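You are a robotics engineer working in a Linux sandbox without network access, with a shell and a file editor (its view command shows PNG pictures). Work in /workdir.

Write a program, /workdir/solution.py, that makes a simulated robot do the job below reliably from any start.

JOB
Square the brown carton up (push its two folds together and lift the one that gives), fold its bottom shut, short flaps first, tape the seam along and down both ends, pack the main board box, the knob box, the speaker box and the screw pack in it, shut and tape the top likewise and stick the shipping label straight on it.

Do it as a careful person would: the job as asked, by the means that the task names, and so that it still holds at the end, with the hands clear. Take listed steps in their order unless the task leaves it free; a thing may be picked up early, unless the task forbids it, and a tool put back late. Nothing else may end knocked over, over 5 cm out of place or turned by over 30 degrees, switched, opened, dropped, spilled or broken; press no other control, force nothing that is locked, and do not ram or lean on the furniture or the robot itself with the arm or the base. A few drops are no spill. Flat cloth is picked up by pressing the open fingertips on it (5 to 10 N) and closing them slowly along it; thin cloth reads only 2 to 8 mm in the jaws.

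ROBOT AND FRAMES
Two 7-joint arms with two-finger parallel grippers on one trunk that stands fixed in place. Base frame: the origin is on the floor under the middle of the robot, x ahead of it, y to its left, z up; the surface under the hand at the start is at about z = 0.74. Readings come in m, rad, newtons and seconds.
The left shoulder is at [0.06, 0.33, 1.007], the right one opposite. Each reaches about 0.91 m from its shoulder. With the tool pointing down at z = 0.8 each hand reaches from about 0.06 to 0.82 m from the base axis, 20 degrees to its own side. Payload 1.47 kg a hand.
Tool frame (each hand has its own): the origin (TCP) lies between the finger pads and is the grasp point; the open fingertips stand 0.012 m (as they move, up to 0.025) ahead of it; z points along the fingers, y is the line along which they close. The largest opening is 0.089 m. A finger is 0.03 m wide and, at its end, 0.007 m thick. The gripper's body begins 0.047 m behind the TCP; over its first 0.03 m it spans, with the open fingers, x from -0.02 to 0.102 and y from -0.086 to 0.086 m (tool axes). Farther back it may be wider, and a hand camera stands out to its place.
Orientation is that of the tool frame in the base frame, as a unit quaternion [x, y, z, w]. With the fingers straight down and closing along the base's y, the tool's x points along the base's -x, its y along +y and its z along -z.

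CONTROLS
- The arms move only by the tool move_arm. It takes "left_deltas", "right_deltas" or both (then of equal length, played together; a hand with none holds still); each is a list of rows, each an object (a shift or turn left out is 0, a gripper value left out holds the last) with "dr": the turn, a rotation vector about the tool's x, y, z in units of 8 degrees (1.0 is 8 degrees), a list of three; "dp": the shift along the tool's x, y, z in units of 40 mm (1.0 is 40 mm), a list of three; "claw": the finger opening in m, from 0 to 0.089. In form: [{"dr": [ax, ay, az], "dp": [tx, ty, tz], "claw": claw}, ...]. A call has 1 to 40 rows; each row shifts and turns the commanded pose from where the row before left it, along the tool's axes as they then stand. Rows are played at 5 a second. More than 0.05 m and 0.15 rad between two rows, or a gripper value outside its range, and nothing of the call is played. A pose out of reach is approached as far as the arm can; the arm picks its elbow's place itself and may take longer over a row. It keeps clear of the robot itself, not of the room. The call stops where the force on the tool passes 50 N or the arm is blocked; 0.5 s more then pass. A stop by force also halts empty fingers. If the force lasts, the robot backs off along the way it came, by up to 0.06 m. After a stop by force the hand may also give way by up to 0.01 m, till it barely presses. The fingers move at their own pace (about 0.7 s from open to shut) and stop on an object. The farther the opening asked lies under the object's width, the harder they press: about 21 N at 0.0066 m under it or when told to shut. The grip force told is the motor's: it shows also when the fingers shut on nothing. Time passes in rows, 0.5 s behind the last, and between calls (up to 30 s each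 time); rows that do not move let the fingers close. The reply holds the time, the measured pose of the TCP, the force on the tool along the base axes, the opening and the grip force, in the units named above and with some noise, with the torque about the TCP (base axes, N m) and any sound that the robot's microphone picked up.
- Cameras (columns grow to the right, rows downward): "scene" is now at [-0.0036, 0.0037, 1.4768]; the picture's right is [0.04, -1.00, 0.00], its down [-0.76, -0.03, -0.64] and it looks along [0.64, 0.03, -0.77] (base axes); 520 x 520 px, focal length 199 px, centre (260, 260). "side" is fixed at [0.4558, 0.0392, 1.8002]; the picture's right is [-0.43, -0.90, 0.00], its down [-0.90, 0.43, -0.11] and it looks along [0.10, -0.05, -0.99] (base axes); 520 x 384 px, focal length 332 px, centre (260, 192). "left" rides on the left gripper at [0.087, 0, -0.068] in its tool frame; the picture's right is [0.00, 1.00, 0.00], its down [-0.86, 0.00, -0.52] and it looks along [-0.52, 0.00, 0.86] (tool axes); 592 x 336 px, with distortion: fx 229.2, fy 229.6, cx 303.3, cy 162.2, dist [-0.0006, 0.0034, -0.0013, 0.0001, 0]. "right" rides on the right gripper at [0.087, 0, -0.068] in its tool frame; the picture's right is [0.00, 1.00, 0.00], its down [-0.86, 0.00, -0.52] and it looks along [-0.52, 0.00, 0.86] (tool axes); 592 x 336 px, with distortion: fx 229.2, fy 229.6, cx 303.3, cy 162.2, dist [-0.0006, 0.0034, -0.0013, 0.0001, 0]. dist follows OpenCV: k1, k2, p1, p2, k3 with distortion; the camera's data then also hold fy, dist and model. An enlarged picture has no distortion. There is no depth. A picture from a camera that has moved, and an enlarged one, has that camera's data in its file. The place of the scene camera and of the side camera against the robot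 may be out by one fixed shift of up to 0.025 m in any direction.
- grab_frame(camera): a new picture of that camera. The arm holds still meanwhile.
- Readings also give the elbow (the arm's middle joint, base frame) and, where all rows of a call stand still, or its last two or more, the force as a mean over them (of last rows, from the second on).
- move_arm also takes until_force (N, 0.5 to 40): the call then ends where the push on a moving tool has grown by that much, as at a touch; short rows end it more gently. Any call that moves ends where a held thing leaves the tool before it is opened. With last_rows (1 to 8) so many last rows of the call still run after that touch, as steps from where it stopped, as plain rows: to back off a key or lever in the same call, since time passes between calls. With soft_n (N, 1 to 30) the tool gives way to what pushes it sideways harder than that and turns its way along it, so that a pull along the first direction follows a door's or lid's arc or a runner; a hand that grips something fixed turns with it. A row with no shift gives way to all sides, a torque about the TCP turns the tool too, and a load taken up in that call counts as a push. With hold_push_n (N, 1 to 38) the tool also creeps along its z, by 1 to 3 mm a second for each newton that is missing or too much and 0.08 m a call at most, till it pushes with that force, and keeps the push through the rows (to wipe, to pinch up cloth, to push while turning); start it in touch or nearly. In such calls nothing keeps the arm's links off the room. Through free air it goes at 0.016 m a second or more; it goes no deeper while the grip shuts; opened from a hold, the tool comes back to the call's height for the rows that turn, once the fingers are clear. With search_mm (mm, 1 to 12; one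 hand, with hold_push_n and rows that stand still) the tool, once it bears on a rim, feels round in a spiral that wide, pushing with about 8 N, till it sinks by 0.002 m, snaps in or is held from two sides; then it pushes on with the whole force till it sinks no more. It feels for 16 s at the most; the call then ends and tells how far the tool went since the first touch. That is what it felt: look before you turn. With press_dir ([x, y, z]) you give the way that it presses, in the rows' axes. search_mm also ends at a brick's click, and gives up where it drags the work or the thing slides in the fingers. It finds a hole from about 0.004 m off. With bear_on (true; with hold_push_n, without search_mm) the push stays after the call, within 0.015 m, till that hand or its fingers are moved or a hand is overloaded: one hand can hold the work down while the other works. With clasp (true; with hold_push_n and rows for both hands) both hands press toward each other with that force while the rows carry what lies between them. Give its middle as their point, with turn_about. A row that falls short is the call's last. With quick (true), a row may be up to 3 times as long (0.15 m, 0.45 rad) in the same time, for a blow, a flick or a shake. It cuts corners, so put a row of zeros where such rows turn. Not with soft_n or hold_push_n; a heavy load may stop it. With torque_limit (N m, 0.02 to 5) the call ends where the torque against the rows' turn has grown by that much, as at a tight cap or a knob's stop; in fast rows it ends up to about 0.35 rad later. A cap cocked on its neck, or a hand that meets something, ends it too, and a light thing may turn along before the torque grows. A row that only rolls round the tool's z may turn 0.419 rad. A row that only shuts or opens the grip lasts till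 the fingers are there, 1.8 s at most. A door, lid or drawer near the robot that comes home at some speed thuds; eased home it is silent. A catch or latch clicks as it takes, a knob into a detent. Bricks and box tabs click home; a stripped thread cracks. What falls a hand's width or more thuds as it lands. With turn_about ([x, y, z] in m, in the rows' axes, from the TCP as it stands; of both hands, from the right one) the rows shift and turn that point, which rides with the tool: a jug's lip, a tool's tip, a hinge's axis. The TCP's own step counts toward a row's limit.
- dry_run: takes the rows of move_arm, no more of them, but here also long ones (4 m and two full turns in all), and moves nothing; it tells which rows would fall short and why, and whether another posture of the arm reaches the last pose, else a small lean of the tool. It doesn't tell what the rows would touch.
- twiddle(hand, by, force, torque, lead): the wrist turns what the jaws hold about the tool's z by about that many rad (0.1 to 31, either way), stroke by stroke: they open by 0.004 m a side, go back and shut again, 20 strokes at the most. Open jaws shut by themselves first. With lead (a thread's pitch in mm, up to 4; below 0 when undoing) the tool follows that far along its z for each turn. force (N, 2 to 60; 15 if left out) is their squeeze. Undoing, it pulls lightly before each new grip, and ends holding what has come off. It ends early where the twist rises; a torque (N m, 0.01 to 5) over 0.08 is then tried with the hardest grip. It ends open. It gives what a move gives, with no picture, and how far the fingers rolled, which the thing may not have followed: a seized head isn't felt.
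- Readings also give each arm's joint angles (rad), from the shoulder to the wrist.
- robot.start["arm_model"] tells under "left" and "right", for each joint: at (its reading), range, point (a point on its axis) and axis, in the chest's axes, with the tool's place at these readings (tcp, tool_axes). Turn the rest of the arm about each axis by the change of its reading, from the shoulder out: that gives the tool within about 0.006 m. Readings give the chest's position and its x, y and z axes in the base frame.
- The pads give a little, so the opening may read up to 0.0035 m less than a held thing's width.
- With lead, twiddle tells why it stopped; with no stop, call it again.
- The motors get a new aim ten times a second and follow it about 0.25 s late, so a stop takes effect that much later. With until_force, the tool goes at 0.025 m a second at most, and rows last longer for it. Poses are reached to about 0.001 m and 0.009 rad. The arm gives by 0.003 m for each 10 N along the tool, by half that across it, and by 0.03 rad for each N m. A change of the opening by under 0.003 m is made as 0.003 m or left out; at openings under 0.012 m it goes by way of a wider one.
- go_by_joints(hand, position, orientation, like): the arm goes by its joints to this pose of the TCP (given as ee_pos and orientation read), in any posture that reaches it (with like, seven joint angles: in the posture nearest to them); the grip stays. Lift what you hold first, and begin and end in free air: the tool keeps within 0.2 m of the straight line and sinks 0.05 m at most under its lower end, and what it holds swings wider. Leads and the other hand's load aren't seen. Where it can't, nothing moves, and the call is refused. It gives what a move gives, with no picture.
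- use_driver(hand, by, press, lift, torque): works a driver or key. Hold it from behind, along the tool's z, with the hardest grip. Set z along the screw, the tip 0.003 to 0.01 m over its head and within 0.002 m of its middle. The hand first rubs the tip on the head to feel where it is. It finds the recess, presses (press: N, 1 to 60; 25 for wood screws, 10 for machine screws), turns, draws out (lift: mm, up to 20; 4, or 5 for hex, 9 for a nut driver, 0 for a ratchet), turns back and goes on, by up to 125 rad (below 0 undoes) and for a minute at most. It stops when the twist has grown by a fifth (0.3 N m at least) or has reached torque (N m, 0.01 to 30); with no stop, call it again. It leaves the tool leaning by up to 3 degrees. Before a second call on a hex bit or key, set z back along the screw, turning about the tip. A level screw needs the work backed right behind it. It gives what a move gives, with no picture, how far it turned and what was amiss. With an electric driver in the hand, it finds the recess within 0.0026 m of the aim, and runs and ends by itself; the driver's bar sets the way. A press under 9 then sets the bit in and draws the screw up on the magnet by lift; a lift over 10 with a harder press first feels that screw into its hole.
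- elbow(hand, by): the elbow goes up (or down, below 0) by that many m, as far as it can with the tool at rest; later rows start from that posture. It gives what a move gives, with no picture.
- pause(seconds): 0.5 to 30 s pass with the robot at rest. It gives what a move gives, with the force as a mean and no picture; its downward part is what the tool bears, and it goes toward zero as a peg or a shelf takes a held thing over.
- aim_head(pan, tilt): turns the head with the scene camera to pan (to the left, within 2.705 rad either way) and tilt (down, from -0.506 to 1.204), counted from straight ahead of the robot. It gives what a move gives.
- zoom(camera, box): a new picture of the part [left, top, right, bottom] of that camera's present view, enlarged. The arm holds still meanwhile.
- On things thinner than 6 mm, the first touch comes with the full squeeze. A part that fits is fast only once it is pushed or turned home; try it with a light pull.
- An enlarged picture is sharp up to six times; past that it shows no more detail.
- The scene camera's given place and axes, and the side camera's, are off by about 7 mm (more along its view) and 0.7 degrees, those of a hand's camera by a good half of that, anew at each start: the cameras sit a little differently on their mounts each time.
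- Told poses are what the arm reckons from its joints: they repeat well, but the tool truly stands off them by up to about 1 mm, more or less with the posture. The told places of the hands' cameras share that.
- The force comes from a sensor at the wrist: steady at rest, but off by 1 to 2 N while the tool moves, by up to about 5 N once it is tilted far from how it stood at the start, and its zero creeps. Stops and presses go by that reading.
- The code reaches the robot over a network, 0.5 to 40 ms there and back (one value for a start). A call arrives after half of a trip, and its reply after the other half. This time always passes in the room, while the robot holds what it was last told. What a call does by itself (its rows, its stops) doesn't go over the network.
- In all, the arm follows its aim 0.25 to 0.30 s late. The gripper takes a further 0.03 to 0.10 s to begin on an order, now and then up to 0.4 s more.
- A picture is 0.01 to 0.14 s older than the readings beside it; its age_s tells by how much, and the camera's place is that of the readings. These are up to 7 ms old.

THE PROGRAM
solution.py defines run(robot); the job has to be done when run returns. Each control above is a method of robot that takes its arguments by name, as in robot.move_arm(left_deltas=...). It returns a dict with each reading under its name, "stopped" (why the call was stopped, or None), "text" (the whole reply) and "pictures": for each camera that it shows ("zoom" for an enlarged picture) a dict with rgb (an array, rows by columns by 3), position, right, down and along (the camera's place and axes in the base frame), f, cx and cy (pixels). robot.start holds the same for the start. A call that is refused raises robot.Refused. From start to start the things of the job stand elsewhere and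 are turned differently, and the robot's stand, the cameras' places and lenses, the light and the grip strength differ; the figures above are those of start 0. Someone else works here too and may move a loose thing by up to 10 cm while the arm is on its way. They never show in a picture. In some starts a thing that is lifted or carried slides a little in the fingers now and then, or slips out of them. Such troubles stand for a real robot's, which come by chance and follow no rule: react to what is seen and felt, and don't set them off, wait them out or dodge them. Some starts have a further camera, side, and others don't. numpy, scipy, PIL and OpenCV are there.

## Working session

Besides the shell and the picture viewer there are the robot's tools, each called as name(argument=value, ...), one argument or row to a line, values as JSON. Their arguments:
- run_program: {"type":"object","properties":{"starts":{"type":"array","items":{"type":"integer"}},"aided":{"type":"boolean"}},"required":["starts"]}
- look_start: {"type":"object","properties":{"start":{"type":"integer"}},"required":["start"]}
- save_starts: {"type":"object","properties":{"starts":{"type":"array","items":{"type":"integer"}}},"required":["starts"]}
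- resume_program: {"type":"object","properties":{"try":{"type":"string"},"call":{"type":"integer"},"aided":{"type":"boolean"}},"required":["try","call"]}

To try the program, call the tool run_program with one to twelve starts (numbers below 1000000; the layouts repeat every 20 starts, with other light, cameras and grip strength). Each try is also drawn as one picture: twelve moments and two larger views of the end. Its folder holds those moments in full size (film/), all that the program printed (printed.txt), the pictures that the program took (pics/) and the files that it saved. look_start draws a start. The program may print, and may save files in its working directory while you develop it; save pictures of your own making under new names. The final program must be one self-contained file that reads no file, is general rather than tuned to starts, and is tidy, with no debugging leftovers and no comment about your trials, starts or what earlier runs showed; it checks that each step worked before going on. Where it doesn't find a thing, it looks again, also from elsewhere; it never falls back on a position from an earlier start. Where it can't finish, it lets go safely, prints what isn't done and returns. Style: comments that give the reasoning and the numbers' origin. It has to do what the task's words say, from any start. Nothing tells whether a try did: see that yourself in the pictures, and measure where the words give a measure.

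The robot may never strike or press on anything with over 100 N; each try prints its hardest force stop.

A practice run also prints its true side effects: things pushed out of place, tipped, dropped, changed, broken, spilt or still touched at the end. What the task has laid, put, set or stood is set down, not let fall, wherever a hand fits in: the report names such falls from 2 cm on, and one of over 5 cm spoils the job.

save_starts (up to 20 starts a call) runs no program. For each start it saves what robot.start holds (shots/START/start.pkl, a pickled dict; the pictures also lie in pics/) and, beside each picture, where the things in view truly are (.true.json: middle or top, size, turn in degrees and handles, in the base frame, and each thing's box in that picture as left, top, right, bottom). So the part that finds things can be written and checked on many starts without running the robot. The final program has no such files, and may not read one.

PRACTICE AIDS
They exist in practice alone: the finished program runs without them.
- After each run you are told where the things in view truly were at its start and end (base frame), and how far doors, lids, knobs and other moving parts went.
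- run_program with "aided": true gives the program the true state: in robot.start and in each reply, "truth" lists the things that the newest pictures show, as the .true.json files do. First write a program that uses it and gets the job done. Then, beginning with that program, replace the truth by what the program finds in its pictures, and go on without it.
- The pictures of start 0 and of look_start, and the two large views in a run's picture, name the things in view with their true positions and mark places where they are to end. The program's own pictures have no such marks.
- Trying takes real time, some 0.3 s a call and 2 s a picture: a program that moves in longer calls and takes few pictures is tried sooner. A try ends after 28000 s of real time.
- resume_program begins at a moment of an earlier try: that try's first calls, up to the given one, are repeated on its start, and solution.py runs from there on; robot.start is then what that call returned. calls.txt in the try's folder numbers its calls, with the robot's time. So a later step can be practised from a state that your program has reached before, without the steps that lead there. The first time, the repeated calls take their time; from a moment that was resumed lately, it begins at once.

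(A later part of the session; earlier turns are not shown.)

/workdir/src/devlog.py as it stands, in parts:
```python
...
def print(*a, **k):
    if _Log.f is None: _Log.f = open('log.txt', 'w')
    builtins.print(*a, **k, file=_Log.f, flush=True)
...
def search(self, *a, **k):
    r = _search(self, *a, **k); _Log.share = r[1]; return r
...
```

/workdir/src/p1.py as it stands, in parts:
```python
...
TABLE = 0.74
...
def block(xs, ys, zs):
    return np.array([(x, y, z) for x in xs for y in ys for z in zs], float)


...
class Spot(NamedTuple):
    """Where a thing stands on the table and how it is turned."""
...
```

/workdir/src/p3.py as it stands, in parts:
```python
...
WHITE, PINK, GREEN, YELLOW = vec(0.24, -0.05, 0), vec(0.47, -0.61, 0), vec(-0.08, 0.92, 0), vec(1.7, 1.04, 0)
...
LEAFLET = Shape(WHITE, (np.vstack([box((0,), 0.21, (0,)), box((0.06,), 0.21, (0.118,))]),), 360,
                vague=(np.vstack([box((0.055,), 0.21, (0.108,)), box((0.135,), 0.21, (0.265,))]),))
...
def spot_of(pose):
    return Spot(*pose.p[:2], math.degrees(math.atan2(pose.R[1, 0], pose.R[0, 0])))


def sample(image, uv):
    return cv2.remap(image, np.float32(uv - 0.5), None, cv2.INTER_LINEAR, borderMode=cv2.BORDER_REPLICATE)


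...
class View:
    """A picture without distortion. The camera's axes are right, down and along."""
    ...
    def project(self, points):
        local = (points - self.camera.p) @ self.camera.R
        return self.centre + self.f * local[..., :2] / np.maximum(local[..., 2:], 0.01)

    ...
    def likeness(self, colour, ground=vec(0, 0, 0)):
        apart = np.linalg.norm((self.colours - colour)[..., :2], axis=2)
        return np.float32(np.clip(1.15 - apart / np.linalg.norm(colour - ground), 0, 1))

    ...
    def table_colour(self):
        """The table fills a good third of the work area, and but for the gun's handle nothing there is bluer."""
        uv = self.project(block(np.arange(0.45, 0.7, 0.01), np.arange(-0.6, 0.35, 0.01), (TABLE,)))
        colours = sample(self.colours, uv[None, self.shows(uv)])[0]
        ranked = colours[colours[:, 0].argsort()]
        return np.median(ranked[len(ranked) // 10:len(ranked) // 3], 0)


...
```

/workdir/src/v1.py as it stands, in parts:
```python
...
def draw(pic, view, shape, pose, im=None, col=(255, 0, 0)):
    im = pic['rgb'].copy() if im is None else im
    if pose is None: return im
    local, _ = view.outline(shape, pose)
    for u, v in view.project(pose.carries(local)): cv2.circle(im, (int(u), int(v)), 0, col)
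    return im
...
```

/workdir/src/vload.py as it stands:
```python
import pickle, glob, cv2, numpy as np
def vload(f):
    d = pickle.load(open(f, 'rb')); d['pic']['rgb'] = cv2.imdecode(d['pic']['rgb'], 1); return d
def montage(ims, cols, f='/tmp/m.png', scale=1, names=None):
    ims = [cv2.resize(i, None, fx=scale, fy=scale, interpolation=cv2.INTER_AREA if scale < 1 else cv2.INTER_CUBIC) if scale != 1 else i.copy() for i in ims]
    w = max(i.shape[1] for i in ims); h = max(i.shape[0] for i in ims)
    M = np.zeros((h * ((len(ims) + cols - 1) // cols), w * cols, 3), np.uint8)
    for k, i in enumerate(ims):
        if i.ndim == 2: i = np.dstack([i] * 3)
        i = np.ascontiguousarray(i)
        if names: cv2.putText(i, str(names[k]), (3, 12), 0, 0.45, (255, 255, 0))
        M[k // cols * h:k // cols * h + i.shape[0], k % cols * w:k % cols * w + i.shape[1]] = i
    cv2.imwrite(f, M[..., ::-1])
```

View /tmp/m.png

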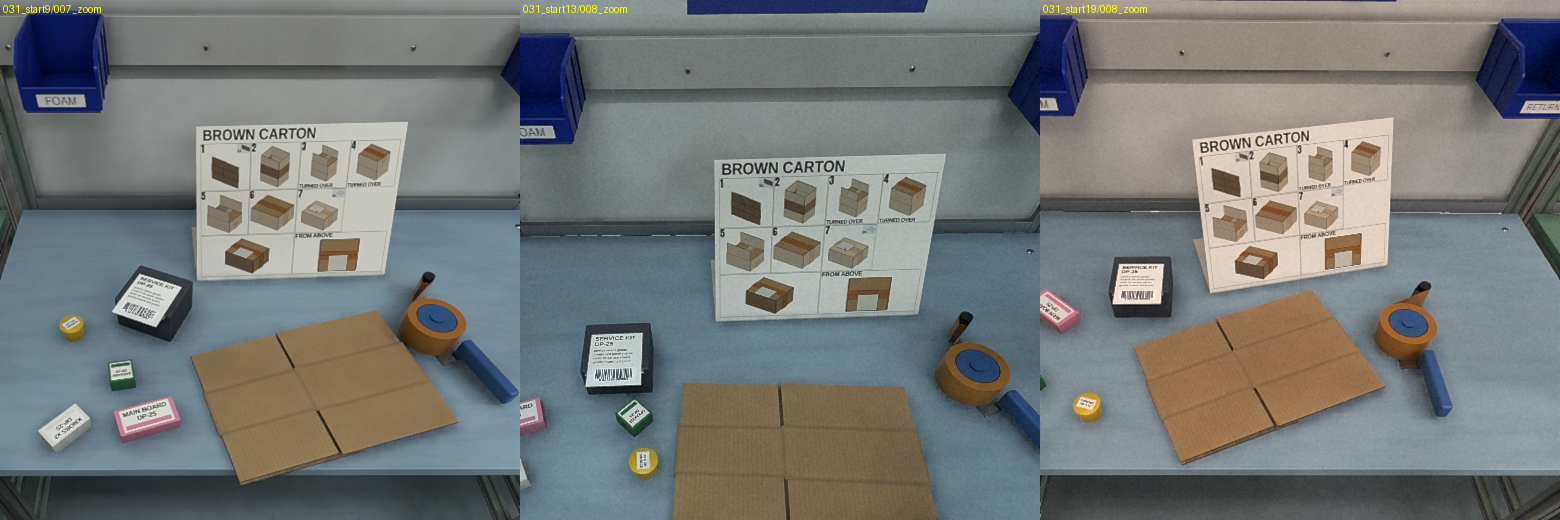

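```bash
cd /workdir/src; cat > v6.py <<'EOF'
exec(open('v1.py').read().split("if __name__")[0])
ims = []
for s in (9, 13, 19):
    fs = sorted(glob.glob('../runs/031_start%d/v*.pkl' % s)); d0, d = vload(fs[0]), vload(fs[1])
    v0 = View(d0['pic']); t = v0.table_colour(); v = View(d['pic']); v.colours -= t; v0.colours -= t
    p, sh = v.search(LEAFLET, Spot(0.8, -0.15, 0), 0.25, np.arange(-30, 31, 10)); print(p and np.round(spot_of(p), 3), sh)
    dep = np.dstack([(v.likeness(WHITE) * 255).astype(np.uint8)] * 3)
    ims.append(draw(d['pic'], v, LEAFLET, p, dep))
    grid = block(np.arange(0.1, 1.2, 0.005), np.arange(-1, 0.7, 0.005), (TABLE,)).reshape(220, -1, 3); uv = v0.project(grid)
    alike = np.linalg.norm(cv2.blur(sample(v0.colours, uv), (3, 3)) * (1, 1, 1.8), axis=2) < 0.1
    ims.append((alike * 255).astype(np.uint8)[::-1, ::-1])
montage(ims[::2] + ims[1::2], 3, scale=0.8)
EOF
python3 v6.py
```

```text
[ 0.791 -0.261  2.156] 0.7936507936507936
[ 0.668 -0.242  2.38 ] 0.7727272727272727
[ 0.787 -0.188 12.056] 0.8360655737704918
```

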